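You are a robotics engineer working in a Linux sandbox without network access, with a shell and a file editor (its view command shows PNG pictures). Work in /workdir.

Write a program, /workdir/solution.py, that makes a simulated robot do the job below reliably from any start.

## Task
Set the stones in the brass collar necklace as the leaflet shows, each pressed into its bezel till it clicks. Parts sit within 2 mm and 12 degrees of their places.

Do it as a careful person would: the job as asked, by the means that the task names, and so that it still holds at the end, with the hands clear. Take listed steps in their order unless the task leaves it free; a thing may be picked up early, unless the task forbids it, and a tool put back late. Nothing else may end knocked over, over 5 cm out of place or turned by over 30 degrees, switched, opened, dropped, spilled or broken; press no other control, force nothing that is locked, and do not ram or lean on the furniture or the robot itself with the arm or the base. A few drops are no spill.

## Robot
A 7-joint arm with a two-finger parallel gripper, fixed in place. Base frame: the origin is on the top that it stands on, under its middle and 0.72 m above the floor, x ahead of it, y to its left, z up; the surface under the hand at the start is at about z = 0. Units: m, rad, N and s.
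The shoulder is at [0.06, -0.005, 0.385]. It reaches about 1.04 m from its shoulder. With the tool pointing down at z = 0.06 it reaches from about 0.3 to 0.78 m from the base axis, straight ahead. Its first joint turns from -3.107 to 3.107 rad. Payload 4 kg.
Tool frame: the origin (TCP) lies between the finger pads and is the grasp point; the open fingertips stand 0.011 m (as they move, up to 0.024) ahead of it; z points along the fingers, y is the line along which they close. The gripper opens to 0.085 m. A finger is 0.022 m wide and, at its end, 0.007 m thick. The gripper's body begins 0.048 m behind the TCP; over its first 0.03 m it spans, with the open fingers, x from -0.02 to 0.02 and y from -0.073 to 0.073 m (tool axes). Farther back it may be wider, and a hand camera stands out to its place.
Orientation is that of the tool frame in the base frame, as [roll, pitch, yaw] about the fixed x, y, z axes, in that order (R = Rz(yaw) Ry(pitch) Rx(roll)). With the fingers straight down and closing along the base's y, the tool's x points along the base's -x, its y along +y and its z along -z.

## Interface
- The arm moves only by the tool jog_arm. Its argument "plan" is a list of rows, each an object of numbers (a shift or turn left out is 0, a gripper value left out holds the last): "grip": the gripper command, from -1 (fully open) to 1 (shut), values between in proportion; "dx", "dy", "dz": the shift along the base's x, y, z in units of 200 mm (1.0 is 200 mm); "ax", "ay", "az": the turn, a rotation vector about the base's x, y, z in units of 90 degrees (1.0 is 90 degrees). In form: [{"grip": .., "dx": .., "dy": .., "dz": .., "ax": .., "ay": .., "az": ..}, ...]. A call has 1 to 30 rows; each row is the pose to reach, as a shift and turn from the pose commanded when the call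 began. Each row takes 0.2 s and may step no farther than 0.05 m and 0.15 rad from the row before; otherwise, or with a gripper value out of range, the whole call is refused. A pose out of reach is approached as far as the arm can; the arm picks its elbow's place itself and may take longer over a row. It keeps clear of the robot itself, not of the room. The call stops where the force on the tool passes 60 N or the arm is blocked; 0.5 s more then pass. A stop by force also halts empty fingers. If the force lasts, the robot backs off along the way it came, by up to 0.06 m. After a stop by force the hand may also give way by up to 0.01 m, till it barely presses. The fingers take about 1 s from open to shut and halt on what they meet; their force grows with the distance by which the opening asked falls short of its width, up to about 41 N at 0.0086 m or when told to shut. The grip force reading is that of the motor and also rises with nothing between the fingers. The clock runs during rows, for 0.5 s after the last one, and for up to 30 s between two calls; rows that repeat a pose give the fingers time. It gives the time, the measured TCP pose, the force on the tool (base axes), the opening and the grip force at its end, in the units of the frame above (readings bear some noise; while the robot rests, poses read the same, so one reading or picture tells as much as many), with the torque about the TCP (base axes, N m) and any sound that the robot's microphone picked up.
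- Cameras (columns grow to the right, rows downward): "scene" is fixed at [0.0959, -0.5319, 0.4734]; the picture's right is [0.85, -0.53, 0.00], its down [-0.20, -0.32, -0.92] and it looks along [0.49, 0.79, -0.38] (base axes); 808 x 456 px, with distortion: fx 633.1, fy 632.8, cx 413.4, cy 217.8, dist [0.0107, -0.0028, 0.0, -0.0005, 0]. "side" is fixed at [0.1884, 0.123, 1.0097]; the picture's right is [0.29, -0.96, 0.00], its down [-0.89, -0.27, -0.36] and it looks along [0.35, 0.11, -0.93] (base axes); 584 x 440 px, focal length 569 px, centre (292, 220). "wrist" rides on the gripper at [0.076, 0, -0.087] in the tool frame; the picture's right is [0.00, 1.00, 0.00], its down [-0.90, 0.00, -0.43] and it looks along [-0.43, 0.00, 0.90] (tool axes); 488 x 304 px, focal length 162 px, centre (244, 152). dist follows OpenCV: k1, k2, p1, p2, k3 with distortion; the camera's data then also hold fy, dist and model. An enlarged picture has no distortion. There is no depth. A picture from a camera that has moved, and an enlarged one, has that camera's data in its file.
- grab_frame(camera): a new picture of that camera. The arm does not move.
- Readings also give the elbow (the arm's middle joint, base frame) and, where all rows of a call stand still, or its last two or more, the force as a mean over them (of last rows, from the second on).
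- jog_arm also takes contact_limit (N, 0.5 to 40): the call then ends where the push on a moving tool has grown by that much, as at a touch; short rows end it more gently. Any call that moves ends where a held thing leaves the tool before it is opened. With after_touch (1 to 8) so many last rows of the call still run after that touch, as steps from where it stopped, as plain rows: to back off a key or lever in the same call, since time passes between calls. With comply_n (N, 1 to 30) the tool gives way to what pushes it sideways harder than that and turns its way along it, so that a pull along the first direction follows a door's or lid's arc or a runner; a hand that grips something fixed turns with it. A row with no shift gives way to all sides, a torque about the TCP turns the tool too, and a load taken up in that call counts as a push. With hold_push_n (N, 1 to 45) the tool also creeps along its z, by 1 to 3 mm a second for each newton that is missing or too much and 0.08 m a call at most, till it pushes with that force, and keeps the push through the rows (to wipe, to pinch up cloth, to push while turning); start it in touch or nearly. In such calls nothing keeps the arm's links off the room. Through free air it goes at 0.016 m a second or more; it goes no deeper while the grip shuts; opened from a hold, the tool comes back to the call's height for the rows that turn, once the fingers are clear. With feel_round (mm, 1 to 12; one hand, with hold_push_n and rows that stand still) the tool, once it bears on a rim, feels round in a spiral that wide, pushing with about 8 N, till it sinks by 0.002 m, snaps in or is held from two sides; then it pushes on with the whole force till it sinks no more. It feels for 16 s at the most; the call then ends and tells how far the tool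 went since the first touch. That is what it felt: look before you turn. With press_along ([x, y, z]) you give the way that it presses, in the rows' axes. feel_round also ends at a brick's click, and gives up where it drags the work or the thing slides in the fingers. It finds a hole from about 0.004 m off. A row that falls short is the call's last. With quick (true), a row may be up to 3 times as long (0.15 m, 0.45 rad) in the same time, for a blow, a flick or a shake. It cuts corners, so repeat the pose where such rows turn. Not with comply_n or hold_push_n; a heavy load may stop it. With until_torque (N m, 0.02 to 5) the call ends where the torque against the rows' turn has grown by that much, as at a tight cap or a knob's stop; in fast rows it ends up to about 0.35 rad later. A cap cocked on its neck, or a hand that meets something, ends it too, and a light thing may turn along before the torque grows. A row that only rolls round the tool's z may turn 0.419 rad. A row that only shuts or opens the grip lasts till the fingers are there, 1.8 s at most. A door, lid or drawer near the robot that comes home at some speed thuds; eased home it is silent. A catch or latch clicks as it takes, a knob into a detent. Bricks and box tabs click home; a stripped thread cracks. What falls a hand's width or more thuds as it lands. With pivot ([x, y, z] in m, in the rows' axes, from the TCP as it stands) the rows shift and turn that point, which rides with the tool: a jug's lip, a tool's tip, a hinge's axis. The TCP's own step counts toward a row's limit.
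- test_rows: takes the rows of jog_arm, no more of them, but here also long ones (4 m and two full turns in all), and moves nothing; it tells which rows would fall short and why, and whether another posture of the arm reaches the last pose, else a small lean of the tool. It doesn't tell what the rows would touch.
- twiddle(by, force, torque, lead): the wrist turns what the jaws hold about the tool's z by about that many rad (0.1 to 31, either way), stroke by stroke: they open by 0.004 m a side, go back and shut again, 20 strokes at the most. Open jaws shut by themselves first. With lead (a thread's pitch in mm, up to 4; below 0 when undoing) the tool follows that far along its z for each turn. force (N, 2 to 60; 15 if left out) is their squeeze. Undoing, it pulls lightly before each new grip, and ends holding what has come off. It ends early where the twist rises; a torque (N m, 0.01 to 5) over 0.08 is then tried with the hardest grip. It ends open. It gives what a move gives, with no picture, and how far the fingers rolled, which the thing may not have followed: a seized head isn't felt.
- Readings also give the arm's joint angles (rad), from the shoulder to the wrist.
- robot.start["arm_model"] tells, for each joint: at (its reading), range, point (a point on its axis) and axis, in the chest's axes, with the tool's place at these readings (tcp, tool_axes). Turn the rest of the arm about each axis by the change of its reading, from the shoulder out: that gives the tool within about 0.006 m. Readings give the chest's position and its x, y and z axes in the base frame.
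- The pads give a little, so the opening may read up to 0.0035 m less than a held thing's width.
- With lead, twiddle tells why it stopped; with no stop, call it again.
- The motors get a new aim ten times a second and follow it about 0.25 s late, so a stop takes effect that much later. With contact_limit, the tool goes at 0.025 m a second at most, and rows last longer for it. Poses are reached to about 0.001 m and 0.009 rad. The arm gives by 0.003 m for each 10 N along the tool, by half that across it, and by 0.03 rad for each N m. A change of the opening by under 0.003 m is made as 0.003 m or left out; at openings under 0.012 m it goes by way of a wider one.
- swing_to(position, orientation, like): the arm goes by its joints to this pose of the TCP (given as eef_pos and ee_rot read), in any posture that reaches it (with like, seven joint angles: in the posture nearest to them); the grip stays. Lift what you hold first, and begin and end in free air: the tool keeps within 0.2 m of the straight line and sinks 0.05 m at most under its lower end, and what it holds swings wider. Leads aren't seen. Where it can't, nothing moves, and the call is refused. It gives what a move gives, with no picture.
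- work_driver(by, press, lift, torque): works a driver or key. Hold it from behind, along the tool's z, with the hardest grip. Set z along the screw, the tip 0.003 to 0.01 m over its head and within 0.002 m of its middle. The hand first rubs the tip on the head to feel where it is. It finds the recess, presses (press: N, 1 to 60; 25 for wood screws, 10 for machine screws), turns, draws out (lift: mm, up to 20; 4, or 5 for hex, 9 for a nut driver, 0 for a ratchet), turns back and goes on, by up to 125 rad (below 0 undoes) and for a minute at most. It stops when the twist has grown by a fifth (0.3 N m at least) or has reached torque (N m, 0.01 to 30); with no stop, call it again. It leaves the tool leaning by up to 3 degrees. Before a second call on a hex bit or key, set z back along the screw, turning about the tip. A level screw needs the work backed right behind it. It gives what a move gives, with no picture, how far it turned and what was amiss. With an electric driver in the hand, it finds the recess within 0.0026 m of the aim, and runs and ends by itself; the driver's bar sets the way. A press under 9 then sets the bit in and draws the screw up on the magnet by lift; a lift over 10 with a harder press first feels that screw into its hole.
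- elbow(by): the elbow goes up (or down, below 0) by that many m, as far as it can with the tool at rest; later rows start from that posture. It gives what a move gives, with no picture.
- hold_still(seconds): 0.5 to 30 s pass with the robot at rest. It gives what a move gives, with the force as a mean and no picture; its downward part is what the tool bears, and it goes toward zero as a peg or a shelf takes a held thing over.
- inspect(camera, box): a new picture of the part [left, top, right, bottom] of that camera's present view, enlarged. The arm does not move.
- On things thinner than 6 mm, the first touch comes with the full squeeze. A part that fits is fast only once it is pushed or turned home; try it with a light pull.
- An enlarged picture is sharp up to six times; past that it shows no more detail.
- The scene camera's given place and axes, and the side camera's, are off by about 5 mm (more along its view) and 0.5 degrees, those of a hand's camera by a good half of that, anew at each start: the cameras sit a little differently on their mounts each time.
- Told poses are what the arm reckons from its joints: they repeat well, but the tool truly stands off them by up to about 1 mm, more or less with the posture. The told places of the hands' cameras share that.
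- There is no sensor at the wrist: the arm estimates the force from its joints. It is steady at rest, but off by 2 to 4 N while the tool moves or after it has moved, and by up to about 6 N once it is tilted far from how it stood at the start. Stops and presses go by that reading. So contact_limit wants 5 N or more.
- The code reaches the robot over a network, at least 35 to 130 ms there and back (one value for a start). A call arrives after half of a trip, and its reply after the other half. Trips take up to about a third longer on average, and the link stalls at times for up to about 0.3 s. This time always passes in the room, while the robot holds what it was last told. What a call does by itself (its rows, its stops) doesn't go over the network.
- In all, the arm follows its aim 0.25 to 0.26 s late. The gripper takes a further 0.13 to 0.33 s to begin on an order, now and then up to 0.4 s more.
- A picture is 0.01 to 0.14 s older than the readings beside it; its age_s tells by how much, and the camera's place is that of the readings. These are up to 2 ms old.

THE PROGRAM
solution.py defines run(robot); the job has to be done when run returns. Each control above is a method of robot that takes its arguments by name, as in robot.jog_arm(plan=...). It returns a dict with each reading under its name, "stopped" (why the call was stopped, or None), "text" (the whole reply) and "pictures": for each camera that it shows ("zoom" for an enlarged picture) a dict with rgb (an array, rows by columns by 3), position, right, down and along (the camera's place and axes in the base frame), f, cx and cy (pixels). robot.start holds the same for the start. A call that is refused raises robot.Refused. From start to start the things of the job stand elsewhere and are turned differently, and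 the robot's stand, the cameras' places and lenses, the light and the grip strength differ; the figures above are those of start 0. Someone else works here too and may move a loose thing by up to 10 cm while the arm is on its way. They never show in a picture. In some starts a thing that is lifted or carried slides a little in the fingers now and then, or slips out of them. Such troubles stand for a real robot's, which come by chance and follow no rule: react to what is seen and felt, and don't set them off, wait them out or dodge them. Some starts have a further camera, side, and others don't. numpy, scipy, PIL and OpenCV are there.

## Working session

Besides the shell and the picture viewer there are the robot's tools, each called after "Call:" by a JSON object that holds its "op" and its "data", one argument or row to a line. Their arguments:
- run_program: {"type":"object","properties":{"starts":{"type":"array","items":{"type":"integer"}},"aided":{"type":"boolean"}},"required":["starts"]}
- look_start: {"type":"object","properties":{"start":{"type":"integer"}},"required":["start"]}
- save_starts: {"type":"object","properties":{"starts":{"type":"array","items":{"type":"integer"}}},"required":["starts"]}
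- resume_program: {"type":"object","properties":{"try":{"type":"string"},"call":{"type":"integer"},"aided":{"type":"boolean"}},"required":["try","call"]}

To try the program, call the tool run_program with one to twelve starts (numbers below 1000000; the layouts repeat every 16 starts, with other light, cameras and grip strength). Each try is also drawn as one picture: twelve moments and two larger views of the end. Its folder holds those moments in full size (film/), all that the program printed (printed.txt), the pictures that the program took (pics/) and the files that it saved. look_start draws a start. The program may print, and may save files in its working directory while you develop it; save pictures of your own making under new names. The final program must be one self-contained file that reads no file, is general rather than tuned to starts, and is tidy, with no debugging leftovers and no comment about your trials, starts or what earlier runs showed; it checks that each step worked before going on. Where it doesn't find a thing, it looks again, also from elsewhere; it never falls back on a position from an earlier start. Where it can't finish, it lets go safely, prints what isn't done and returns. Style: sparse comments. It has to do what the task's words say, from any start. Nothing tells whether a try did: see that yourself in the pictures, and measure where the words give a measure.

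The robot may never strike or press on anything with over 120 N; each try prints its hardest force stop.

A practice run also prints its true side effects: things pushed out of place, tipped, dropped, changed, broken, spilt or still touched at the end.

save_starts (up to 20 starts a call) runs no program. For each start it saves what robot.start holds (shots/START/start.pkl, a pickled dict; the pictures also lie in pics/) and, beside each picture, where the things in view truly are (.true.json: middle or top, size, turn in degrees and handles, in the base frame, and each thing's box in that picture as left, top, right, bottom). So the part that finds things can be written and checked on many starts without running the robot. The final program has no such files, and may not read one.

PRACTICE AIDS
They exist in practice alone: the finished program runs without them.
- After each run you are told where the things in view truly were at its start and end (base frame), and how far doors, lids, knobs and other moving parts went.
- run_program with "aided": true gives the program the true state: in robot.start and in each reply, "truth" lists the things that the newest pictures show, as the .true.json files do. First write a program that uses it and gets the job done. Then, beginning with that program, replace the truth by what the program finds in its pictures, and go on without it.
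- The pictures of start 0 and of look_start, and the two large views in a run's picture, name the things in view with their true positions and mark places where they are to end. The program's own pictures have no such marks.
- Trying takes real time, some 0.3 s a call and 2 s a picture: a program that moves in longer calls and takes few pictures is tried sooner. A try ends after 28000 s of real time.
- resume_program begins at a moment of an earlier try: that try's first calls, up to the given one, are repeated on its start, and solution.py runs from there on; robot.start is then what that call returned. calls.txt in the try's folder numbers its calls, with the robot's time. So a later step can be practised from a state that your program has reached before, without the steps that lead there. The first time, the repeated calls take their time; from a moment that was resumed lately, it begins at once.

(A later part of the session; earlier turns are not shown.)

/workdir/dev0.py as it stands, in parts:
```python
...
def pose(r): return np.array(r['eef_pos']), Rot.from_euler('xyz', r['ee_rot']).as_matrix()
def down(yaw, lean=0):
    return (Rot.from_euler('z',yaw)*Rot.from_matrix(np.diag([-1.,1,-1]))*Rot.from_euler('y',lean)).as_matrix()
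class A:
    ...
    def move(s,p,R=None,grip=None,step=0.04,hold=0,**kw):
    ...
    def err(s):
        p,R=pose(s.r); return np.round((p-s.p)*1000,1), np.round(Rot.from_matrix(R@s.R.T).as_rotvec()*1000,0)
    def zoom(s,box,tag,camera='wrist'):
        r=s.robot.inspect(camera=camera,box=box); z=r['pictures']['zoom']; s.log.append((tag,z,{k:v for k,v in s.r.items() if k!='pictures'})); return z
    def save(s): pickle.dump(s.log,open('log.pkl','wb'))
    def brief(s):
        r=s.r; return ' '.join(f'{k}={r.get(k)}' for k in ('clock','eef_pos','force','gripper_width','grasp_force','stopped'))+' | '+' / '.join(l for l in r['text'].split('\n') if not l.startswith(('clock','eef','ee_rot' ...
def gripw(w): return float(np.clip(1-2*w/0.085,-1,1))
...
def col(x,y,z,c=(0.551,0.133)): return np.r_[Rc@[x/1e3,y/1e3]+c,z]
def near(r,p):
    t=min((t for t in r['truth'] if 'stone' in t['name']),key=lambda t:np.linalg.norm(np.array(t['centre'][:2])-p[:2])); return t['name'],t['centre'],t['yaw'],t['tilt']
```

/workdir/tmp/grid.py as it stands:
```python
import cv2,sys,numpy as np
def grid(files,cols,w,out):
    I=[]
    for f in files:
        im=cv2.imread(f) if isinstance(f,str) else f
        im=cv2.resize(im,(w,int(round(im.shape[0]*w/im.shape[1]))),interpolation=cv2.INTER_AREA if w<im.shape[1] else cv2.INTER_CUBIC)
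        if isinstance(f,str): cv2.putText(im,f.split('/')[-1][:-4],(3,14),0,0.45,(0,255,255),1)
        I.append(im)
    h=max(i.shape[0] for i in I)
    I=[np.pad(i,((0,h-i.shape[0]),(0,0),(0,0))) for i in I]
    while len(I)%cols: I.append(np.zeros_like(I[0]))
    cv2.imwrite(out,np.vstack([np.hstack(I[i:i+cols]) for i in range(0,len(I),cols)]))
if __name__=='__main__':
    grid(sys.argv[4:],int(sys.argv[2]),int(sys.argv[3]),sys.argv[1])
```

Call:
{"op": "run_program", "data": {
  "starts": [4],
  "aided": true
}}

```text
start 4: the program ran to its end; ended at 110 s after 113 calls; force stops 0; side effects: none; picture: runs/007_start4/film.png
truly, at the start (base frame, m): red round stone middle [0.581, 0.309, 0.034], turned -135.0 degrees; white round stone middle [0.418, 0.061, 0.034], turned -135.0 degrees; red round stone middle [0.337, 0.065, 0.034], turned -135.0 degrees; white round stone middle [0.704, 0.263, 0.034], turned -135.0 degrees; red round stone middle [0.662, 0.305, 0.034], turned -135.0 degrees; white round stone middle [0.658, 0.387, 0.034], turned -135.0 degrees; red round stone middle [0.421, -0.02, 0.034], turned -135.0 degrees; teal oval stone middle [0.298, 0.026, 0.034], turned -135.0 degrees; blue square stone middle [0.379, 0.023, 0.034], turned -135.0 degrees; teal oval stone middle [0.619, 0.348, 0.034], turned -135.0 degrees; blue square stone middle [0.743, 0.302, 0.034], turned -135.0 degrees; teal oval stone middle [0.701, 0.344, 0.034], turned -135.0 degrees; orange drop stone middle [0.375, 0.104, 0.034], turned -135.0 degrees; green drop stone middle [0.623, 0.266, 0.034], turned -135.0 degrees; orange drop stone middle [0.34, -0.016, 0.034], turned -135.0 degrees; brass collar middle [0.551, 0.133, 0.027], turned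 -135.0 degrees
truly, at the end (base frame, m): red round stone middle [0.529, 0.155, 0.031], turned -135.0 degrees; white round stone middle [0.514, 0.134, 0.031], turned -135.0 degrees; red round stone middle [0.506, 0.11, 0.031], turned -137.0 degrees; white round stone middle [0.704, 0.263, 0.034], turned -135.0 degrees; red round stone middle [0.662, 0.305, 0.034], turned -135.0 degrees; white round stone middle [0.658, 0.387, 0.034], turned -135.0 degrees; red round stone middle [0.548, 0.169, 0.033], turned -137.0 degrees; teal oval stone middle [0.298, 0.026, 0.034], turned -135.0 degrees; blue square stone middle [0.379, 0.023, 0.034], turned -135.0 degrees; teal oval stone middle [0.62, 0.348, 0.034], turned -135.0 degrees; blue square stone middle [0.743, 0.302, 0.034], turned -135.0 degrees; teal oval stone middle [0.701, 0.344, 0.034], turned -135.0 degrees; orange drop stone middle [0.376, 0.104, 0.034], turned -135.0 degrees; green drop stone middle [0.623, 0.266, 0.034], turned -135.0 degrees; orange drop stone middle [0.34, -0.016, 0.034], turned -135.0 degrees; brass collar middle [0.55, 0.134, 0.027], turned -135.0 degrees
 0.0548] force=[-1.9, -2.2, 0.9] gripper_width=0.014 grasp_force=25.2 stopped=None | 
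('white round stone', [0.514, 0.134, 0.031], -135.0, 0) [0.51427994 0.13478898 0.09      ]
--- offset 0 1.5
(array([-0.5,  0.5, -0.8]), array([-1.,  5.,  1.]))
clock=63.1 eef_pos=[0.3363, 0.0649, 0.0543] force=[-1.3, -0.1, 0.6] gripper_width=0.014 grasp_force=25.3 stopped=None | mean force: [-1.28, 0.1, 0.45]
clock=64.1 eef_pos=[0.3372, 0.0645, 0.0801] force=[-0.3, -2.0, -0.1] gripper_width=0.014 grasp_force=25.8 stopped=None | 
(array([-0.6, -0. , -0.2]), array([-1.,  5.,  1.]))
0.058 [-0.2  0.2 -0.3] [-1.2, -0.3, 0.6]  
0.057 [-0.1 -0.1 -0.2] [-1.0, 0.0, 0.7]  
0.056 [-0.4  0.2 -0.3] [-1.9, 0.0, -0.6]  
0.055 [-0.4  0.1 -0.4] [-3.0, -0.2, -0.1]  
0.054 [-0.6  0.1  0.5] [-3.8, -0.1, 2.3]  
0.053 [-0.6  0.1  1.4] [-3.8, 0.0, 2.4]  
0.052 [-0.6  0.1  2.4] [-5.8, -0.3, 5.7]  
0.051 [-1.   0.1  2.5] [-6.5, -1.1, 8.6]  
0.05 [-1.1  0.1  3.2] [-7.2, -1.4, 10.7]  
0.049 [-1.2  0.1  4.1] [-7.5, -1.4, 12.9]  
0.048 [-1.2  0.1  5. ] [-7.4, -1.7, 13.6]  
0.047 [-1.2  0.2  6. ] [-8.0, -2.2, 15.5]  
0.046 [-1.2  0.2  7. ] [-8.6, -2.1, 17.8]  
[-0.2  0.1  0. ] clock=81.5 eef_pos=[0.5074, 0.11, 0.055] force=[-3.5, -1.0, 0.0] gripper_width=0.014 grasp_force=25.9 stopped=None | 
('red round stone', [0.506, 0.11, 0.033], -137.0, 13) [0.50653005 0.11100191 0.09      ]
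--- offset 2.5 0
(array([0. , 0.7, 0.1]), array([-1.,  5.,  1.]))
clock=87.7 eef_pos=[0.4215, -0.0198, 0.0551] force=[0.9, -0.7, 1.2] gripper_width=0.014 grasp_force=25.9 stopped=None | mean force: [1.04, -0.71, 1.41]
clock=88.7 eef_pos=[0.4217, -0.0202, 0.0802] force=[-0.1, 0.1, -2.1] gripper_width=0.014 grasp_force=25.5 stopped=None | 
(array([0.3, 0.5, 0.2]), array([-2.,  4.,  1.]))
0.058 [ 0.1  0.5 -0.1] [0.3, -0.2, 1.4]  
0.057 [-0.   0.5 -0.2] [0.2, -0.5, 1.5]  
0.056 [ 0.2  0.5 -0.2] [-0.4, 0.0, 2.0]  
0.055 [0.5 0.5 0.6] [-0.6, -0.2, 3.7]  
0.054 [0.5 0.6 1.6] [-1.5, -0.5, 6.2]  
0.053 [0.5 0.6 2.6] [-2.0, -0.4, 8.2]  
0.052 [0.6 0.8 3.3] [-2.4, 0.1, 9.5]  
0.051 [0.7 0.8 4.3] [-2.2, -0.1, 9.2]  
0.05 [0.8 1.  4.5] [-1.1, 0.7, 9.7]  
0.049 [0.9 1.1 5.4] [-2.2, 0.1, 12.2]  
0.048 [1.  1.1 6.2] [-2.5, -0.3, 14.1]  
0.047 [1.3 1.6 6.5] [-1.5, -0.3, 12.9]  
0.046 [1.4 1.7 7.5] [-3.2, -0.9, 16.4]  
[-0.4  0.3 -0.1] clock=107.9 eef_pos=[0.547, 0.1683, 0.0549] force=[-1.0, -0.3, 2.6] gripper_width=0.014 grasp_force=25.9 stopped=None | 
('red round stone', [0.548, 0.169, 0.033], -137.0, 24) [0.54921102 0.16972006 0.09      ]
```

```bash
cd /workdir; D=$(ls -d runs/* | tail -1); head -c 3000 $D/printed.txt; P=$D/pics; F=($(ls $P/*.png | tail -n +4)); python3 tmp/grid.py tmp/c.png 5 380 ${F[@]}
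```

```text
felt clock=6.4 eef_pos=[0.5792, 0.1044, 0.0486] force=[1.6, 0.3, 0.9] gripper_width=0.0156 grasp_force=0.0 stopped=stopped in row 10: the force on the tool changed by as much as was asked; the commanded pose now lies on the row's line, as far along as the tool got | stopped in row 10: the force on the tool changed by as much as was asked; the commanded pose now lies on the row's line, as far along as the tool got
clock=7.5 eef_pos=[0.5792, 0.1044, 0.0487] force=[1.5, 0.4, 0.5] gripper_width=0.0156 grasp_force=0.7 stopped=None | mean force: [1.56, 0.3, 0.55]
--- offset 0 0
(array([-0.4,  0.9,  0. ]), array([-1.,  1.,  1.]))
clock=13.2 eef_pos=[0.5804, 0.3093, 0.0551] force=[-0.6, -1.3, -0.4] gripper_width=0.014 grasp_force=26.1 stopped=None | mean force: [-0.65, -1.28, -0.5]
clock=14.2 eef_pos=[0.5807, 0.3085, 0.08] force=[0.8, -0.9, 0.4] gripper_width=0.014 grasp_force=25.8 stopped=None | 
(array([ 0.1,  0.8, -0.5]), array([-1.,  5.,  1.]))
0.058 [-0.1  1.2 -0.3] [-2.0, 0.1, -0.5]  
0.057 [-0.2  0.7 -0.4] [-2.7, 0.9, -0.7]  
0.056 [-0.1  0.8 -0.5] [-3.2, 0.9, 0.7]  
0.055 [ 0.   0.6 -0.4] [-2.8, 0.1, 0.8]  
0.054 [0.3 0.4 0.2] [-2.3, -0.5, 2.3]  
0.053 [0.7 0.3 0.8] [-2.2, -0.6, 2.9]  
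0.052 [0.2 0.1 1.2] [-2.2, -1.7, 3.6]  
0.051 [0.2 0.1 2.2] [-3.4, -1.7, 5.6]  
0.05 [0.2 0.1 3.2] [-4.1, -2.0, 7.7]  
0.049 [0.2 0.1 4.2] [-4.6, -2.1, 9.6]  
0.048 [0.2 0.2 5.1] [-5.5, -2.7, 11.7]  
0.047 [0.2 0.2 6.1] [-6.0, -2.8, 13.8]  
0.046 [0.2 0.2 7.1] [-6.6, -3.1, 16.0]  
[-0.1  0.1 -0.3] clock=31.7 eef_pos=[0.5289, 0.1551, 0.0547] force=[-2.5, -0.6, -1.5] gripper_width=0.014 grasp_force=25.1 stopped=None | 
('red round stone', [0.529, 0.155, 0.031], -135.0, 0) [0.52897362 0.15502638 0.09      ]
--- offset 0.8 0
(array([-0.3,  0. , -0.6]), array([-2.,  6.,  1.]))
clock=38.2 eef_pos=[0.4178, 0.0609, 0.0545] force=[-1.1, -0.1, 1.8] gripper_width=0.014 grasp_force=25.3 stopped=None | mean force: [-1.08, 0.03, 1.65]
clock=39.2 eef_pos=[0.4177, 0.0615, 0.0799] force=[-0.7, 0.5, -1.3] gripper_width=0.014 grasp_force=25.7 stopped=None | 
(array([-0.3,  0.7, -0.5]), array([-3.,  0.,  3.]))
0.058 [-0.   0.3 -0.3] [-0.8, -0.2, 1.7]  
0.057 [-0.1  0.3 -0.2] [-1.2, -1.0, 1.7]  
0.056 [-0.1  0.3 -0.4] [-1.9, -2.4, 1.1]  
0.055 [-0.1  0.1 -0.3] [-1.9, -2.1, 2.0]  
0.054 [-0.2  0.3 -0.5] [-2.4, -2.1, 1.8]  
0.053 [-0.2  0.2  0.3] [-2.9, -2.6, 3.9]  
0.052 [-0.2  0.1  1.2] [-3.0, -2.9, 4.2]  
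0.051 [-0.4 -0.   2. ] [-3.7, -3.3, 6.2]  
0.05 [-0.4 -0.   3. ] [-4.2, -3.5, 8.9]  
0.049 [-0.4 -0.   4. ] [-4.5, -3.8, 11.1]  
0.048 [-0.1 -0.1  4.9] [-5.3, -3.8, 12.9]  
0.047 [-0.1 -0.1  5.9] [-5.9, -4.2, 15.5]  
0.046 [-0.1 -0.1  6.9] [-6.5, -4.4, 17.2]  
[-0.2 -0.1 -0.2] clock=56.5 eef_pos=[0.5135, 0.1341, 0.0548] force=[-1.9, -2.2, 0.9] gripper_width=0.014 grasp_force=25.2 stopped=None | 
('white round stone', [0.514, 0.134, 0.031], -135.0, 0) [0.51427994 0.13478898 0.09      ]
--- offset 0 1.5
(array([-0.5,  0.5, -0.8]), array([-1.,  5.,  1.]))
clock=63.1 eef_pos=[0.3363, 0.0
```

View /workdir/tmp/c.png

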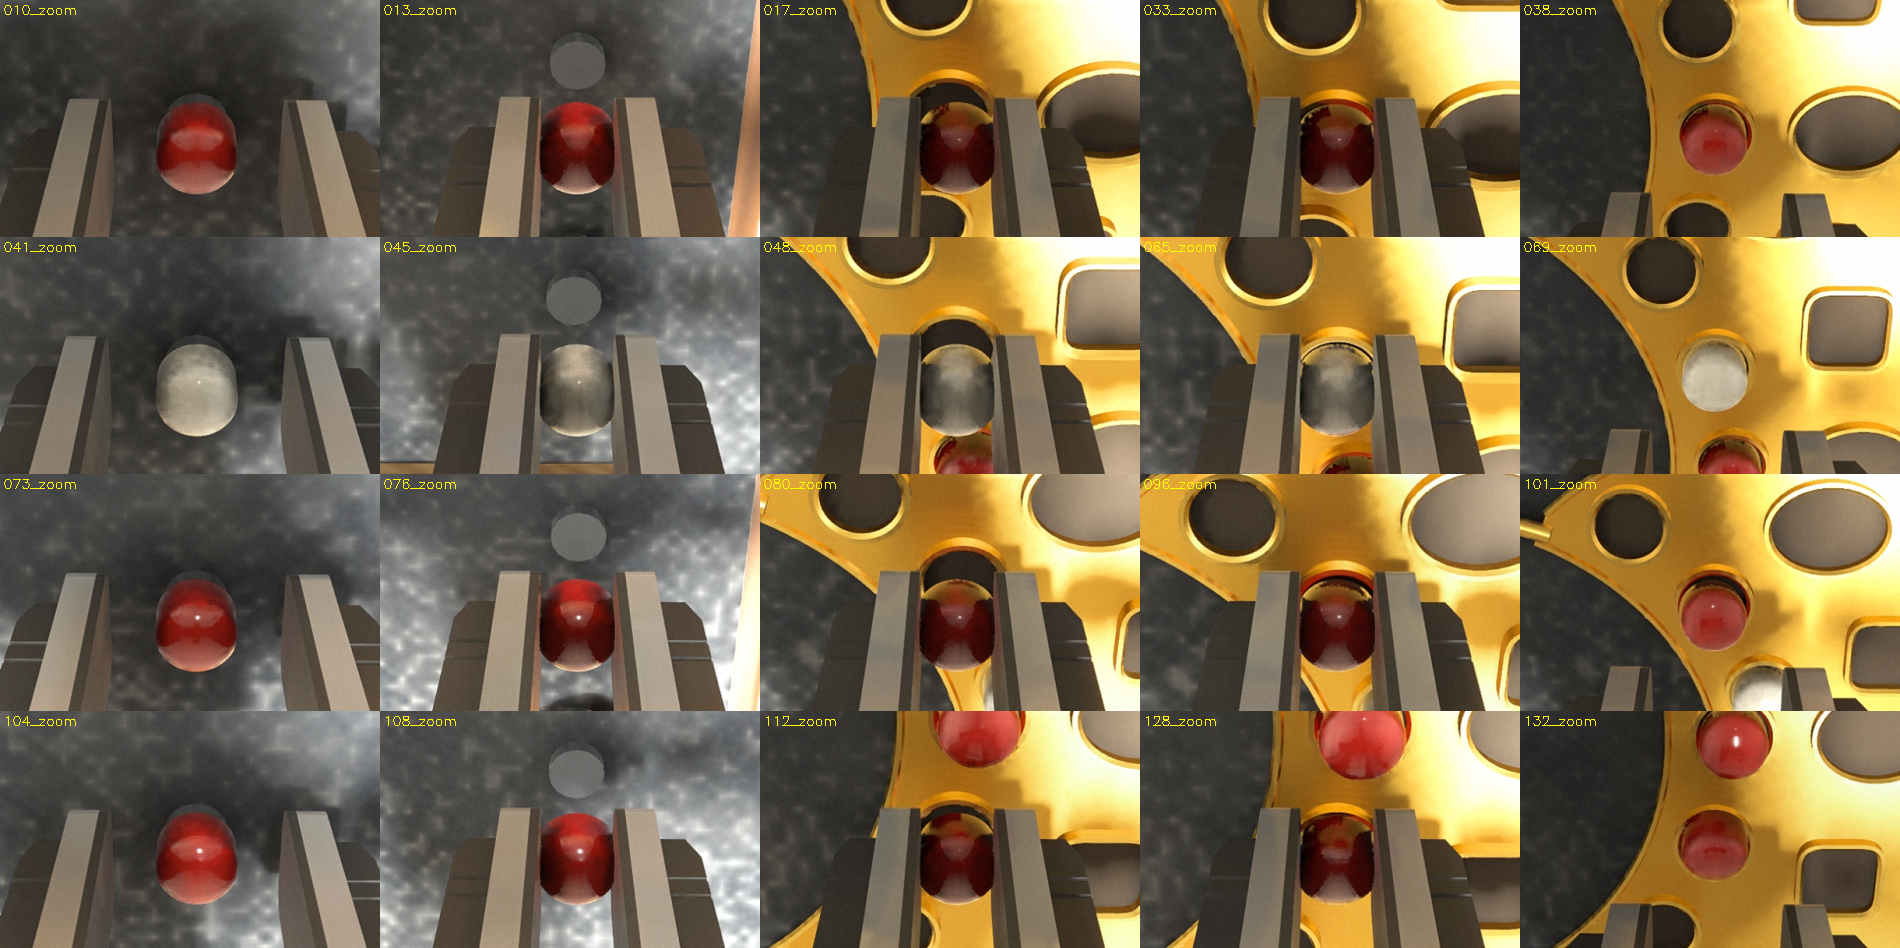

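```bash
cd /workdir; cat > solution.py <<'E'
import sys; sys.path.insert(0,'/workdir')
from dev0 import *
def run(robot):
    a=A(robot)
    y0=-np.pi/4
    R=down(y0+np.pi/2)
    a.move(col(0,30,0.2),R,grip=gripw(0.016))
    def push(x,y,z0,z1,fmax=30):
        o=[]
        for z in np.arange(z0,z1,-0.0015):
            a.move(col(x,y,z),hold=1); t=a.brief().split('|')[1].strip()
            o.append('%.1f:%.0f%s'%(a.r['eef_pos'][2]*1e3,a.r['force'][2],' '+t if t else ''))
            if a.r['force'][2]>fmax or 'click' in a.r['text']: break
        print(' '.join(o),a.err()[0])
    a.move(col(0,40,0.055),hold=2); push(0,40,0.051,0.035,12); a.move(col(0,40,0.1))
    jobs=[((-145,-103),(0,-31.15),0.0575,90,1),((145,-43),(24.7,-27.23),0.055,90,0),((-200,-103),(0,-60.4),0.0575,0,1),((200,-43),(33.74,-55),0.0585,0,1),((-145,-43),(0,-92.46),0.0565,0,1)]
    for (sx,sy),(bx,by),zg,yaw,hold in jobs:
        print('---')
        a.move(col(sx,sy,0.1),down(y0+np.radians(yaw)),grip=gripw(0.03))
        a.move(col(sx,sy,zg),hold=1); print(a.err())
        a.move(a.p,grip=1); print(a.r['gripper_width'])
        a.move(col(sx,sy,0.08),hold=1)
        a.zoom([204,150,284,200],'held')
        a.move(col(bx,by,0.08))
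        a.move(col(bx,by,0.063),hold=1)
        a.zoom([204,150,284,200],'over')
        push(bx,by,0.060,0.03,30 if hold else 5)
        z=a.zoom([204,150,284,200],'in')
        a.move(col(bx,by,0.055),hold=1)
        a.move(a.p,grip=gripw(a.r['gripper_width']+0.006)); print(a.brief())
        a.move(col(bx,by,0.075))
        r=robot.inspect(camera='wrist',box=[204,140,284,190]); print(near(r,a.p))
        a.move(a.p,grip=1)
        push(bx,by,0.064,0.04,30)
        a.move(col(bx,by,0.075),grip=gripw(0.03))
        r=robot.inspect(camera='wrist',box=[204,140,284,190]); print(near(r,a.p))
    a.save()
E
```

```text
(no output)
```

Call:
{"op": "run_program", "data": {
  "starts": [4],
  "aided": true
}}

```text
start 4: the program ran to its end; ended at 227 s after 226 calls; force stops 0; side effects: none; picture: runs/008_start4/film.png
truly, at the start (base frame, m): red round stone middle [0.581, 0.309, 0.034], turned -135.0 degrees; white round stone middle [0.418, 0.061, 0.034], turned -135.0 degrees; red round stone middle [0.337, 0.065, 0.034], turned -135.0 degrees; white round stone middle [0.704, 0.263, 0.034], turned -135.0 degrees; red round stone middle [0.662, 0.305, 0.034], turned -135.0 degrees; white round stone middle [0.658, 0.387, 0.034], turned -135.0 degrees; red round stone middle [0.421, -0.02, 0.034], turned -135.0 degrees; teal oval stone middle [0.298, 0.026, 0.034], turned -135.0 degrees; blue square stone middle [0.379, 0.023, 0.034], turned -135.0 degrees; teal oval stone middle [0.619, 0.348, 0.034], turned -135.0 degrees; blue square stone middle [0.743, 0.302, 0.034], turned -135.0 degrees; teal oval stone middle [0.701, 0.344, 0.034], turned -135.0 degrees; orange drop stone middle [0.375, 0.104, 0.034], turned -135.0 degrees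; green drop stone middle [0.623, 0.266, 0.034], turned -135.0 degrees; orange drop stone middle [0.34, -0.016, 0.034], turned -135.0 degrees; brass collar middle [0.551, 0.133, 0.027], turned -135.0 degrees
truly, at the end (base frame, m): red round stone middle [0.519, 0.272, 0.03], turned -135.0 degrees; white round stone middle [0.515, 0.133, 0.031], turned -128.0 degrees; red round stone middle [0.337, 0.065, 0.034], turned -135.0 degrees; white round stone middle [0.705, 0.263, 0.034], turned -135.0 degrees; red round stone middle [0.662, 0.306, 0.034], turned -135.0 degrees; white round stone middle [0.659, 0.387, 0.034], turned -135.0 degrees; red round stone middle [0.422, -0.02, 0.034], turned -135.0 degrees; teal oval stone middle [0.298, 0.026, 0.034], turned -135.0 degrees; blue square stone middle [0.488, 0.147, 0.031], turned -135.0 degrees; teal oval stone middle [0.509, 0.175, 0.031], turned -135.0 degrees; blue square stone middle [0.744, 0.302, 0.034], turned -135.0 degrees; teal oval stone middle [0.701, 0.344, 0.034], turned -135.0 degrees; orange drop stone middle [0.376, 0.104, 0.034], turned -135.0 degrees; green drop stone middle [0.485, 0.199, 0.031], turned -134.0 degrees; orange drop stone middle [0.341, -0.016, 0.034], turned -135.0 degrees; brass collar middle [0.551, 0.133, 0.027], turned -135.0 degrees
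d stone', [0.519, 0.272, 0.03], -135.0, 0)
63.9:1 62.4:1 61.3:0 59.3:0 58.3:1 56.0:2 55.2:2 52.8:1 52.6:2 52.6:5 52.6:9 52.6:11 52.6:16 52.6:18 52.5:22 52.5:24 [ 0.   0.5 11. ]
('red round stone', [0.519, 0.272, 0.03], -135.0, 0)
---
(array([-0.1,  0.5, -0.8]), array([-3.,  1., -4.]))
0.014
60.2:-0 58.0:-1 56.9:-1 55.6:-1 53.3:0 53.2:2 53.2:5 53.1:9 [ 0.1 -0.6  3.6]
clock=79.3 eef_pos=[0.5142, 0.1352, 0.0553] force=[-0.8, -0.8, 0.1] gripper_width=0.0195 grasp_force=0.0 stopped=None | mean force: [-0.83, -0.81, 0.0]
('white round stone', [0.515, 0.134, 0.031], -131.0, 0)
63.8:1 62.9:1 61.1:1 61.0:4 60.9:7 60.9:9 60.8:13 60.8:15 60.7:19 60.7:21 60.7:26 60.6:28 60.6:32 [-0.1 -0.2 14.6]
('white round stone', [0.515, 0.134, 0.031], -131.0, 0)
---
(array([-0.1, -0.4, -0.2]), array([-0.,  0., -0.]))
0.0179
59.4:0 58.5:0 56.7:0 56.4:1 56.3:4 56.2:6 55.8:10 55.8:12 54.8:15 heard: snap 54.8:18 53.2:20 52.9:22 52.9:25 52.9:29 52.9:30 [ 0.3  0.5 13.9]
clock=124.3 eef_pos=[0.5078, 0.1758, 0.0551] force=[-1.3, 0.0, 1.3] gripper_width=0.0238 grasp_force=0.0 stopped=None | mean force: [-1.3, -0.57, 0.32]
('teal oval stone', [0.508, 0.176, 0.031], -135.0, 0)
63.9:1 62.6:1 61.4:1 61.3:5 61.2:7 61.2:12 61.1:14 61.1:18 61.1:20 61.0:24 61.0:26 61.0:28 61.0:32 [ 0.1  0.8 15. ]
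('teal oval stone', [0.508, 0.176, 0.031], -135.0, 0)
---
(array([ 0.2, -0.1,  0.2]), array([-3.,  3., -0.]))
0.0156
59.9:1 58.2:-1 57.4:1 57.4:4 57.4:7 57.2:11 57.2:13 56.2:17 heard: snap 56.2:18 56.2:23 56.2:25 56.0:29 55.8:32 [ 0.2  0.1 13.8]
clock=166.1 eef_pos=[0.4882, 0.1479, 0.0546] force=[-1.2, 0.9, 0.5] gripper_width=0.0215 grasp_force=0.1 stopped=None | mean force: [-1.54, 0.7, 1.72]
('blue square stone', [0.488, 0.148, 0.031], -135.0, 0)
63.8:1 62.6:-0 61.3:-0 61.1:3 61.1:6 61.0:10 60.9:12 60.9:17 60.9:19 60.8:21 60.8:25 60.8:28 60.8:32 [ 0.3  0.4 14.8]
('blue square stone', [0.488, 0.148, 0.031], -135.0, 0)
---
(array([-0.3, -0. , -0.6]), array([3., 1., 2.]))
0.0179
59.8:-0 58.7:0 56.6:-1 55.5:-1 55.0:2 54.9:4 54.8:9 54.8:11 54.7:15 54.6:17 54.1:19 53.1:21 heard: snap 53.1:23 53.1:28 53.1:30 53.1:32 [ 0.3  0.1 15.6]
clock=210.4 eef_pos=[0.4855, 0.1982, 0.0552] force=[0.0, -0.8, -0.5] gripper_width=0.0238 grasp_force=0.0 stopped=None | mean force: [-0.18, -0.69, -0.74]
('green drop stone', [0.485, 0.198, 0.031], -134.0, 0)
63.9:-1 62.4:-1 61.2:-1 61.1:3 61.0:5 60.9:10 60.9:12 60.8:16 60.8:18 60.8:21 60.8:24 60.8:26 60.7:31 [ 0.2  0.1 14.7]
('green drop stone', [0.485, 0.199, 0.031], -134.0, 0)
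```

```bash
cd /workdir; D=$(ls -d runs/* | tail -1); head -c 1500 $D/printed.txt; P=$D/pics; F=($(ls $P/*.png | tail -n +4)); python3 tmp/grid.py tmp/c.png 5 340 ${F[@]}
```

```text
50.6:0 49.7:0 48.6:4 48.6:6 48.6:10 48.6:12 48.6:15 [-0.4 -0.   6.6]
---
(array([ 0.2, -0.6, -0.2]), array([-3.,  2., -3.]))
0.0
60.0:-0 58.0:-0 57.0:1 55.6:-0 53.5:-0 52.9:0 52.8:4 52.8:6 52.8:10 52.8:13 52.8:16 52.7:19 52.7:23 52.7:25 52.7:29 52.7:30 [ 0.3  0.5 15.2]
clock=40.6 eef_pos=[0.5284, 0.1554, 0.0546] force=[-2.0, 0.5, -1.1] gripper_width=0.0059 grasp_force=0.0 stopped=None | mean force: [-1.9, 0.46, -1.21]
('red round stone', [0.519, 0.272, 0.03], -135.0, 0)
63.9:1 62.4:1 61.3:0 59.3:0 58.3:1 56.0:2 55.2:2 52.8:1 52.6:2 52.6:5 52.6:9 52.6:11 52.6:16 52.6:18 52.5:22 52.5:24 [ 0.   0.5 11. ]
('red round stone', [0.519, 0.272, 0.03], -135.0, 0)
---
(array([-0.1,  0.5, -0.8]), array([-3.,  1., -4.]))
0.014
60.2:-0 58.0:-1 56.9:-1 55.6:-1 53.3:0 53.2:2 53.2:5 53.1:9 [ 0.1 -0.6  3.6]
clock=79.3 eef_pos=[0.5142, 0.1352, 0.0553] force=[-0.8, -0.8, 0.1] gripper_width=0.0195 grasp_force=0.0 stopped=None | mean force: [-0.83, -0.81, 0.0]
('white round stone', [0.515, 0.134, 0.031], -131.0, 0)
63.8:1 62.9:1 61.1:1 61.0:4 60.9:7 60.9:9 60.8:13 60.8:15 60.7:19 60.7:21 60.7:26 60.6:28 60.6:32 [-0.1 -0.2 14.6]
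('white round stone', [0.515, 0.134, 0.031], -131.0, 0)
---
(array([-0.1, -0.4, -0.2]), array([-0.,  0., -0.]))
0.0179
59.4:0 58.5:0 56.7:0 56.4:1 56.3:4 56.2:6 55.8:10 55.8:12 54.8:15 heard: snap 54.8:18 53.2:20 52.9:22 52.9:25 52.9:29 52.9:30 [ 0.3  0.5 13.9]
clock=124.3 eef_pos=[0.5078, 0.1758, 0.0551] force=[-1.3, 0.0, 1.3] gripper_width=0.0238 grasp_force=0.0 stopped=N
```

View /workdir/tmp/c.png

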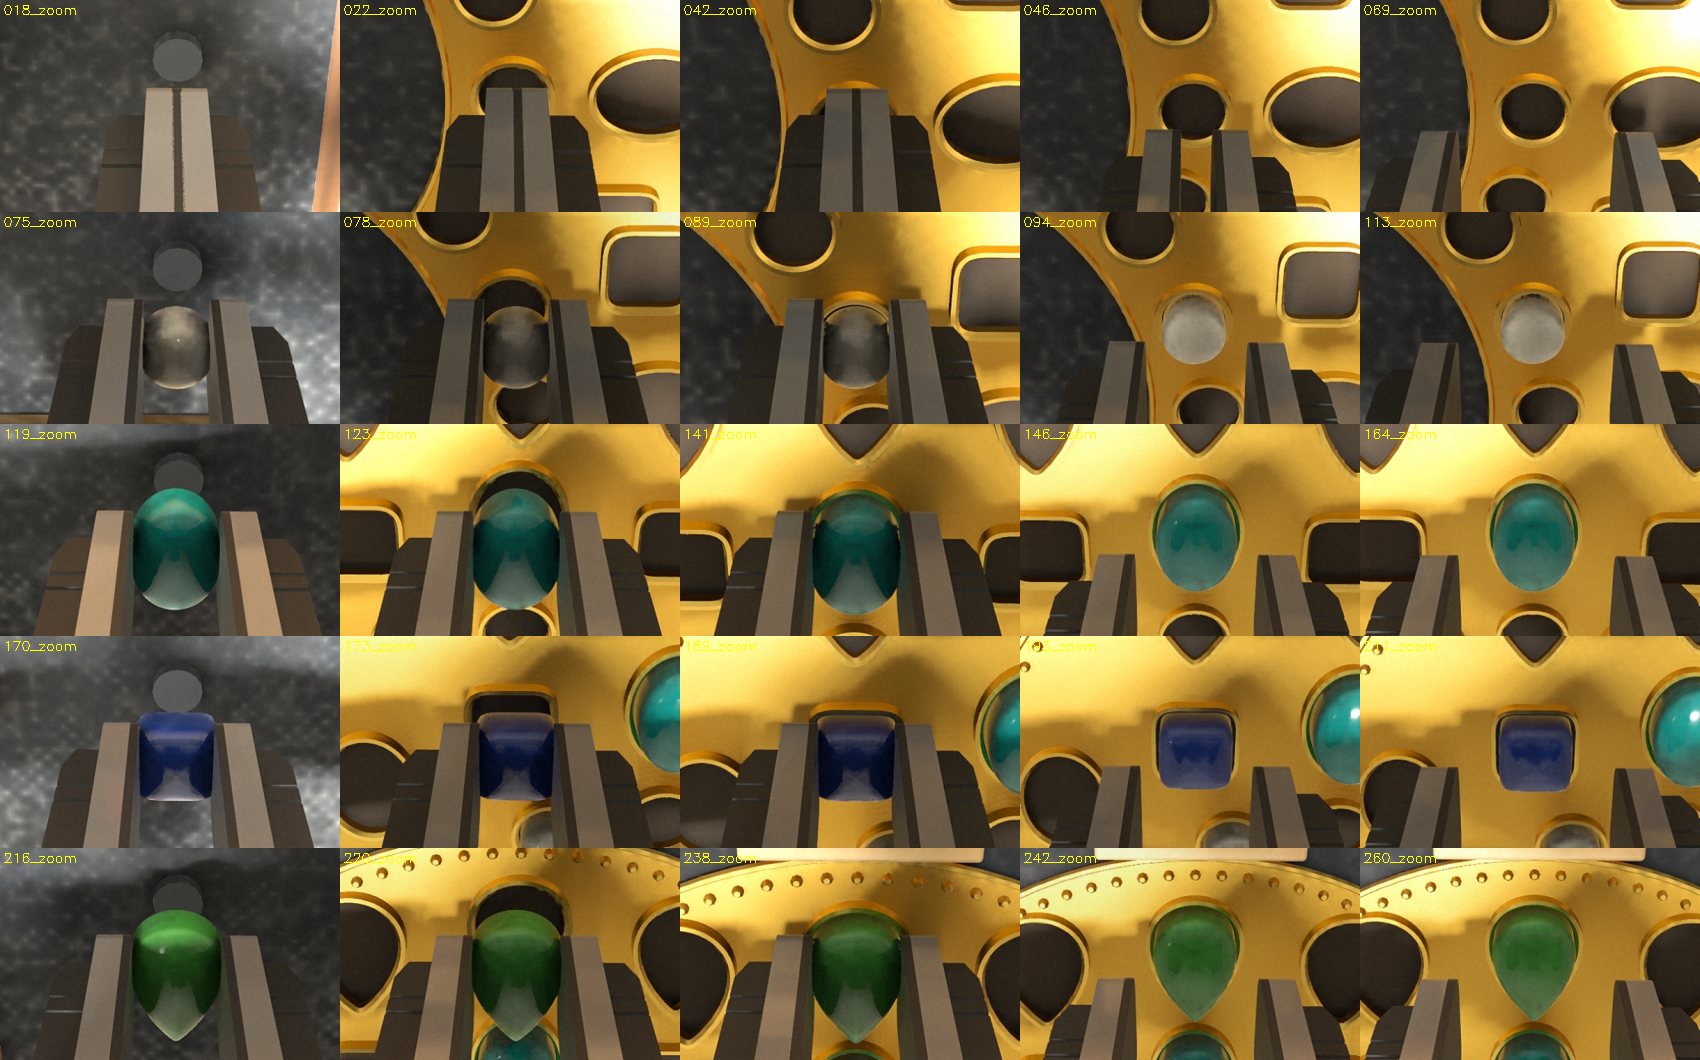

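```bash
cd /workdir; cat > tmp/plate.py <<'E'
import pickle,cv2,numpy as np
from grid import grid
def rect(z,h):
    xs=np.arange(-0.3,0.35,0.002); ys=np.arange(-0.3,0.3,0.002)
    X,Y=np.meshgrid(xs,ys[::-1]); P=np.dstack([X,Y,np.full(X.shape,h)])-z['position']
    u=z['cx']+z['f']*(P@z['right'])/(P@z['along']); v=z['cy']+z['f']*(P@z['down'])/(P@z['along'])
    im=cv2.remap(z['rgb'][...,::-1],u.astype(np.float32),v.astype(np.float32),cv2.INTER_LINEAR)
    im=(255*(im/255.)**0.6).astype(np.uint8); im=cv2.resize(im,None,fx=1.5,fy=1.5)
    for g in np.arange(-0.3,0.35,0.1):
        a=int((g+0.3)/0.002*1.5); cv2.line(im,(a,0),(a,999),(0,255,0),1); cv2.line(im,(0,a),(999,a),(0,255,0),1)
    return im
I=[]
for s,c in ((8,'side'),(8,'wrist'),(9,'side'),(5,'side'),(1,'scene'),(8,'scene'),(15,'side'),(3,'side')):
    I.append(rect(pickle.load(open(f'shots/{s}/start.pkl','rb'))['pictures'][c],0.1))
grid(I,4,487,'tmp/c.png')
for s in range(16):
    d=pickle.load(open(f'shots/{s}/start.pkl','rb')); print(s,d['arm_model']['point'][0],d['chest position'],d['joint angles'],d['ee_rot'])
E
python3 tmp/plate.py
```

```text
0 [0.06, 0.0, -0.1283] [-0.0, 0.0002, 0.3848] [-0.056, 0.497, 0.606, 1.417, -0.284, 1.314, -2.464] [-3.142, -0.002, 3.141]
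1 [0.06, 0.0, -0.1283] [0.0001, -0.0001, 0.3847] [-0.084, 0.492, -0.724, 1.566, 0.34, 1.215, 2.44] [-3.142, 0.0, 3.142]
2 [0.06, 0.0, -0.1283] [-0.0001, 0.0001, 0.3849] [-0.354, 0.326, -0.846, 1.756, 0.264, 1.176, 2.573] [3.14, 0.0, 3.14]
3 [0.06, 0.0, -0.1283] [0.0001, -0.0002, 0.3848] [0.688, 0.527, -0.187, 1.422, 0.103, 1.203, 2.255] [-3.14, 0.003, -3.139]
4 [0.06, 0.0, -0.1283] [-0.0002, 0.0001, 0.385] [-0.398, 0.614, -0.922, 1.4, 0.49, 1.365, 2.608] [3.142, 0.002, -3.141]
5 [0.06, 0.0, -0.1283] [-0.0002, 0.0001, 0.3848] [0.031, 0.51, -0.586, 1.73, 0.328, 0.997, 2.403] [3.14, 0.004, 3.141]
6 [0.06, 0.0, -0.1283] [-0.0001, -0.0, 0.3848] [-0.648, 0.497, -1.25, 1.707, 0.489, 1.299, 2.436] [-3.141, 0.0, 3.14]
7 [0.06, 0.0, -0.1283] [-0.0001, -0.0, 0.3847] [-0.456, 0.728, -1.1, 1.471, 0.654, 1.342, 2.454] [3.142, 0.0, 3.141]
8 [0.06, 0.0, -0.1283] [0.0001, -0.0001, 0.3848] [1.147, 0.384, -0.115, 1.656, 0.049, 1.105, 1.868] [-3.141, 0.0, -3.14]
9 [0.06, 0.0, -0.1283] [-0.0, -0.0001, 0.3847] [0.281, 0.496, 0.888, 1.543, -0.393, 1.293, -2.484] [-3.141, -0.002, 3.141]
10 [0.06, 0.0, -0.1283] [-0.0001, -0.0, 0.3849] [0.527, 0.332, 0.89, 1.756, -0.278, 1.187, -2.7] [-3.142, -0.002, -3.142]
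11 [0.06, 0.0, -0.1283] [-0.0, 0.0002, 0.3849] [-0.016, 0.637, -0.679, 1.518, 0.424, 1.138, 2.396] [3.142, 0.0, 3.141]
12 [0.06, 0.0, -0.1283] [0.0002, -0.0001, 0.3849] [-0.574, 0.702, -0.939, 1.525, 0.588, 1.216, 2.679] [3.14, 0.0, 3.14]
13 [0.06, 0.0, -0.1283] [0.0001, -0.0, 0.3848] [0.716, 0.318, -0.129, 1.613, 0.044, 1.213, 2.288] [-3.142, 0.0, -3.141]
14 [0.06, 0.0, -0.1283] [-0.0, 0.0, 0.3847] [0.15, 0.531, 0.799, 1.428, -0.38, 1.344, -2.477] [3.141, 0.0, 3.142]
15 [0.06, 0.0, -0.1283] [0.0001, 0.0, 0.3848] [1.045, 0.531, 0.072, 1.389, -0.038, 1.223, 2.169] [-3.141, 0.0, 3.14]
```

View /workdir/tmp/c.png

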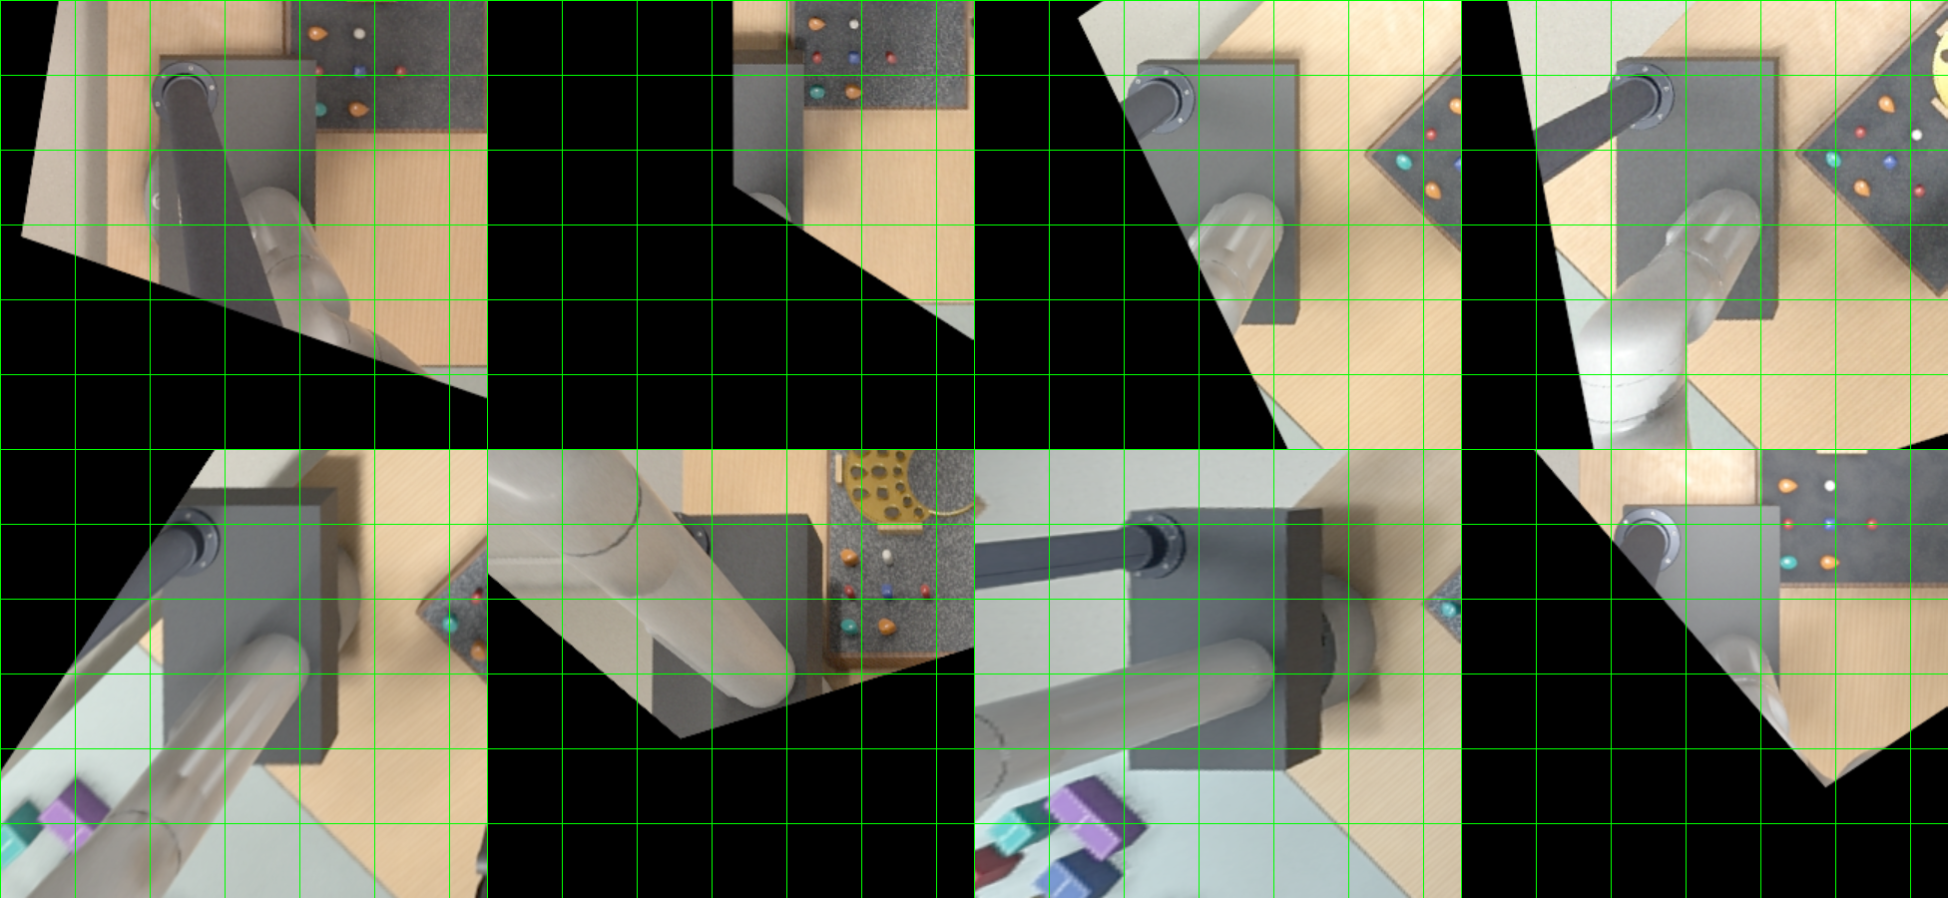

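```bash
cd /workdir; cat > solution.py <<'E'
import sys; sys.path.insert(0,'/workdir')
from dev0 import *
def run(robot):
    a=A(robot)
    y0=-np.pi/4
    rng=np.random.default_rng(0)
    for k in range(6):
        R=down(y0+rng.choice([0,-1.57,-2.3,-3.14]))
        p=col(rng.uniform(-60,60),rng.uniform(-90,0),0.08)
        a.move(p+[0.03,0.02,0.02],R,grip=gripw(0.02))
        a.move(p); o=[a.err()[0]]
        for i in range(2):
            a.r=robot.hold_still(seconds=0.5); o.append(a.err()[0])
        z=robot.grab_frame(camera='wrist')['pictures']['wrist']; pp,RR=pose(a.r)
        print('settle',*o,np.round(RR.T@(z['position']-pp)*1e3,1))
        o=[]
        for i in range(5):
            pp,RR=pose(a.r); t=p-[0,0,0.002*(i+1)*(k%2)]
            a.move(a.p+t-pp,hold=k//2); o.append(np.round((pose(a.r)[0]-t)*1e3,1))
        print('  trim',*o)
E
python3 - <<'E'
import pickle,glob
for s in range(16):
    d=pickle.load(open(f'shots/{s}/start.pkl','rb'))
    print([(p.get('model'),p.get('dist',[0])[0]) for p in d['pictures'].values()],end=' ')
E
```

```text
[('radial', np.float64(0.0107)), (None, 0), (None, 0)] [('radial', np.float64(0.0107)), (None, 0), (None, 0)] [('radial', np.float64(0.0107)), (None, 0), (None, 0)] [('radial', np.float64(0.0107)), (None, 0), (None, 0)] [('radial', np.float64(0.0107)), (None, 0), (None, 0)] [('radial', np.float64(0.0107)), (None, 0), (None, 0)] [('radial', np.float64(0.0107)), (None, 0), (None, 0)] [('radial', np.float64(0.0107)), (None, 0), (None, 0)] [('radial', np.float64(0.0107)), (None, 0), (None, 0)] [('radial', np.float64(0.0107)), (None, 0), (None, 0)] [('radial', np.float64(0.0107)), (None, 0), (None, 0)] [('radial', np.float64(0.0107)), (None, 0), (None, 0)] [('radial', np.float64(0.0107)), (None, 0), (None, 0)] [('radial',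 np.float64(0.0107)), (None, 0), (None, 0)] [('radial', np.float64(0.0107)), (None, 0), (None, 0)] [('radial', np.float64(0.0107)), (None, 0), (None, 0)] 
```

Call:
{"op": "run_program", "data": {
  "starts": [4]
}}

```text
start 4: the program crashed; ended at 56 s after 51 calls; force stops 0; side effects: none; picture: runs/009_start4/film.png
truly, at the start (base frame, m): red round stone middle [0.581, 0.309, 0.034], turned -135.0 degrees; white round stone middle [0.418, 0.061, 0.034], turned -135.0 degrees; red round stone middle [0.337, 0.065, 0.034], turned -135.0 degrees; white round stone middle [0.704, 0.263, 0.034], turned -135.0 degrees; red round stone middle [0.662, 0.305, 0.034], turned -135.0 degrees; white round stone middle [0.658, 0.387, 0.034], turned -135.0 degrees; red round stone middle [0.421, -0.02, 0.034], turned -135.0 degrees; teal oval stone middle [0.298, 0.026, 0.034], turned -135.0 degrees; blue square stone middle [0.379, 0.023, 0.034], turned -135.0 degrees; teal oval stone middle [0.619, 0.348, 0.034], turned -135.0 degrees; blue square stone middle [0.743, 0.302, 0.034], turned -135.0 degrees; teal oval stone middle [0.701, 0.344, 0.034], turned -135.0 degrees; orange drop stone middle [0.375, 0.104, 0.034], turned -135.0 degrees; green drop stone middle [0.623, 0.266, 0.034], turned -135.0 degrees; orange drop stone middle [0.34, -0.016, 0.034], turned -135.0 degrees; brass collar middle [0.551, 0.133, 0.027], turned -135.0 degrees
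truly, at the end (base frame, m): red round stone middle [0.581, 0.309, 0.034], turned -135.0 degrees; white round stone middle [0.418, 0.061, 0.034], turned -135.0 degrees; red round stone middle [0.337, 0.065, 0.034], turned -135.0 degrees; white round stone middle [0.704, 0.263, 0.034], turned -135.0 degrees; red round stone middle [0.662, 0.305, 0.034], turned -135.0 degrees; white round stone middle [0.658, 0.387, 0.034], turned -135.0 degrees; red round stone middle [0.421, -0.02, 0.034], turned -135.0 degrees; teal oval stone middle [0.298, 0.026, 0.034], turned -135.0 degrees; blue square stone middle [0.379, 0.023, 0.034], turned -135.0 degrees; teal oval stone middle [0.619, 0.348, 0.034], turned -135.0 degrees; blue square stone middle [0.743, 0.302, 0.034], turned -135.0 degrees; teal oval stone middle [0.701, 0.344, 0.034], turned -135.0 degrees; orange drop stone middle [0.375, 0.104, 0.034], turned -135.0 degrees; green drop stone middle [0.623, 0.266, 0.034], turned -135.0 degrees; orange drop stone middle [0.34, -0.016, 0.034], turned -135.0 degrees; brass collar middle [0.551, 0.133, 0.027], turned -135.0 degrees
settle [ 1.000e-01 -8.340e+01  1.269e+02] [  0.3 -83.2 126.9] [  0.3 -83.2 127. ] [ 76.1   0.5 -87.6]
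  trim [-1.2  0.5 -1.2] [ 1.1 -0.9  0.8] [-0.   0.1 -0.2] [ 0.1  0.1 -0.1] [ 0.1  0.1 -0.1]
settle [-88.9  -4.2  -2. ] [-88.7  -3.8  -1.7] [-88.8  -3.8  -1.7] [ 75.8   0.5 -87.6]
  trim [-62.2  -3.5   0.5] [-61.2  -3.6   2.6] [-60.3  -3.9   4.5] [-59.3  -3.5   5.7] [-57.6  -4.8   7.9]
settle [-288.     6.9   29.9] [-287.8    6.9   30. ] [-287.8    6.9   30. ] [ 75.9   0.6 -87.7]
  trim [-18.2   0.1   1.7] [-11.6   0.1   1.1] [-9.8  0.   1. ] [-8.8  0.   1.3] [-8.3  0.1  1.2]
settle [-322.4   23.    51.6] [-322.4   23.1   51.5] [-322.4   23.1   51.5] [ 76.5   0.4 -87.8]
  trim [ 0.1 -0.3  0.1] [ 0.1 -0.3 -0.4] [0.  0.8 0. ] [ 0.3 -0.5 -0.3] [-0.6  0.5  0.6]
settle [-322.2   22.4   51.1] [-322.1   22.8   51.4] [-322.1   22.8   51.4] [ 75.8   0.2 -87.9]
  trim [-255.8   17.8   41.2] [-252.5   17.5   39.8] [-252.3   17.5   40. ] [-252.4   17.5   40. ] [-252.4   17.5   40. ]
Traceback (most recent call last):
  File "solution.py", line 10, in run
    a.move(p+[0.03,0.02,0.02],R,grip=gripw(0.02))
    ~~~~~~^^^^^^^^^^^^^^^^^^^^^^^^^^^^^^^^^^^^^^^
  File "/workdir/dev0.py", line 16, in move
    s.r=s.robot.jog_arm(plan=rows,**kw); s.p,s.R=np.array(p,float),R
        ~~~~~~~~~~~~~~~^^^^^^^^^^^^^^^^
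Refused: the rows must be a list of 1 to 30 entries
```

```bash
cd /workdir; cat > tmp/prof.py <<'E'
from model import *
from grid import grid
T=[x for x in pickle.load(open('runs/006_start4/log.pkl','rb')) if x[0]=='low']
I=[]
for (t,z,r),box in zip(T[:3],((200,105,300,205),(200,100,310,210),(200,0,310,125))):
    im=z['rgb'][box[1]:box[3],box[0]:box[2],::-1][::-1,::-1]
    I.append((255*(cv2.resize(im,None,fx=5,fy=5,interpolation=cv2.INTER_CUBIC)/255.).clip(0,1)**0.6).astype(np.uint8))
    print(z['f'],z['position'],z['along'])
grid(I,3,450,'tmp/c.png')
E
python3 tmp/prof.py
```

```text
987.7 [0.4316 0.4588 0.0946] [ 0.6782 -0.6803 -0.2778]
987.7 [0.4688 0.4973 0.0941] [ 0.6785 -0.6818 -0.2736]
987.7 [0.4733 0.4157 0.0944] [ 0.6791 -0.6812 -0.2735]
```

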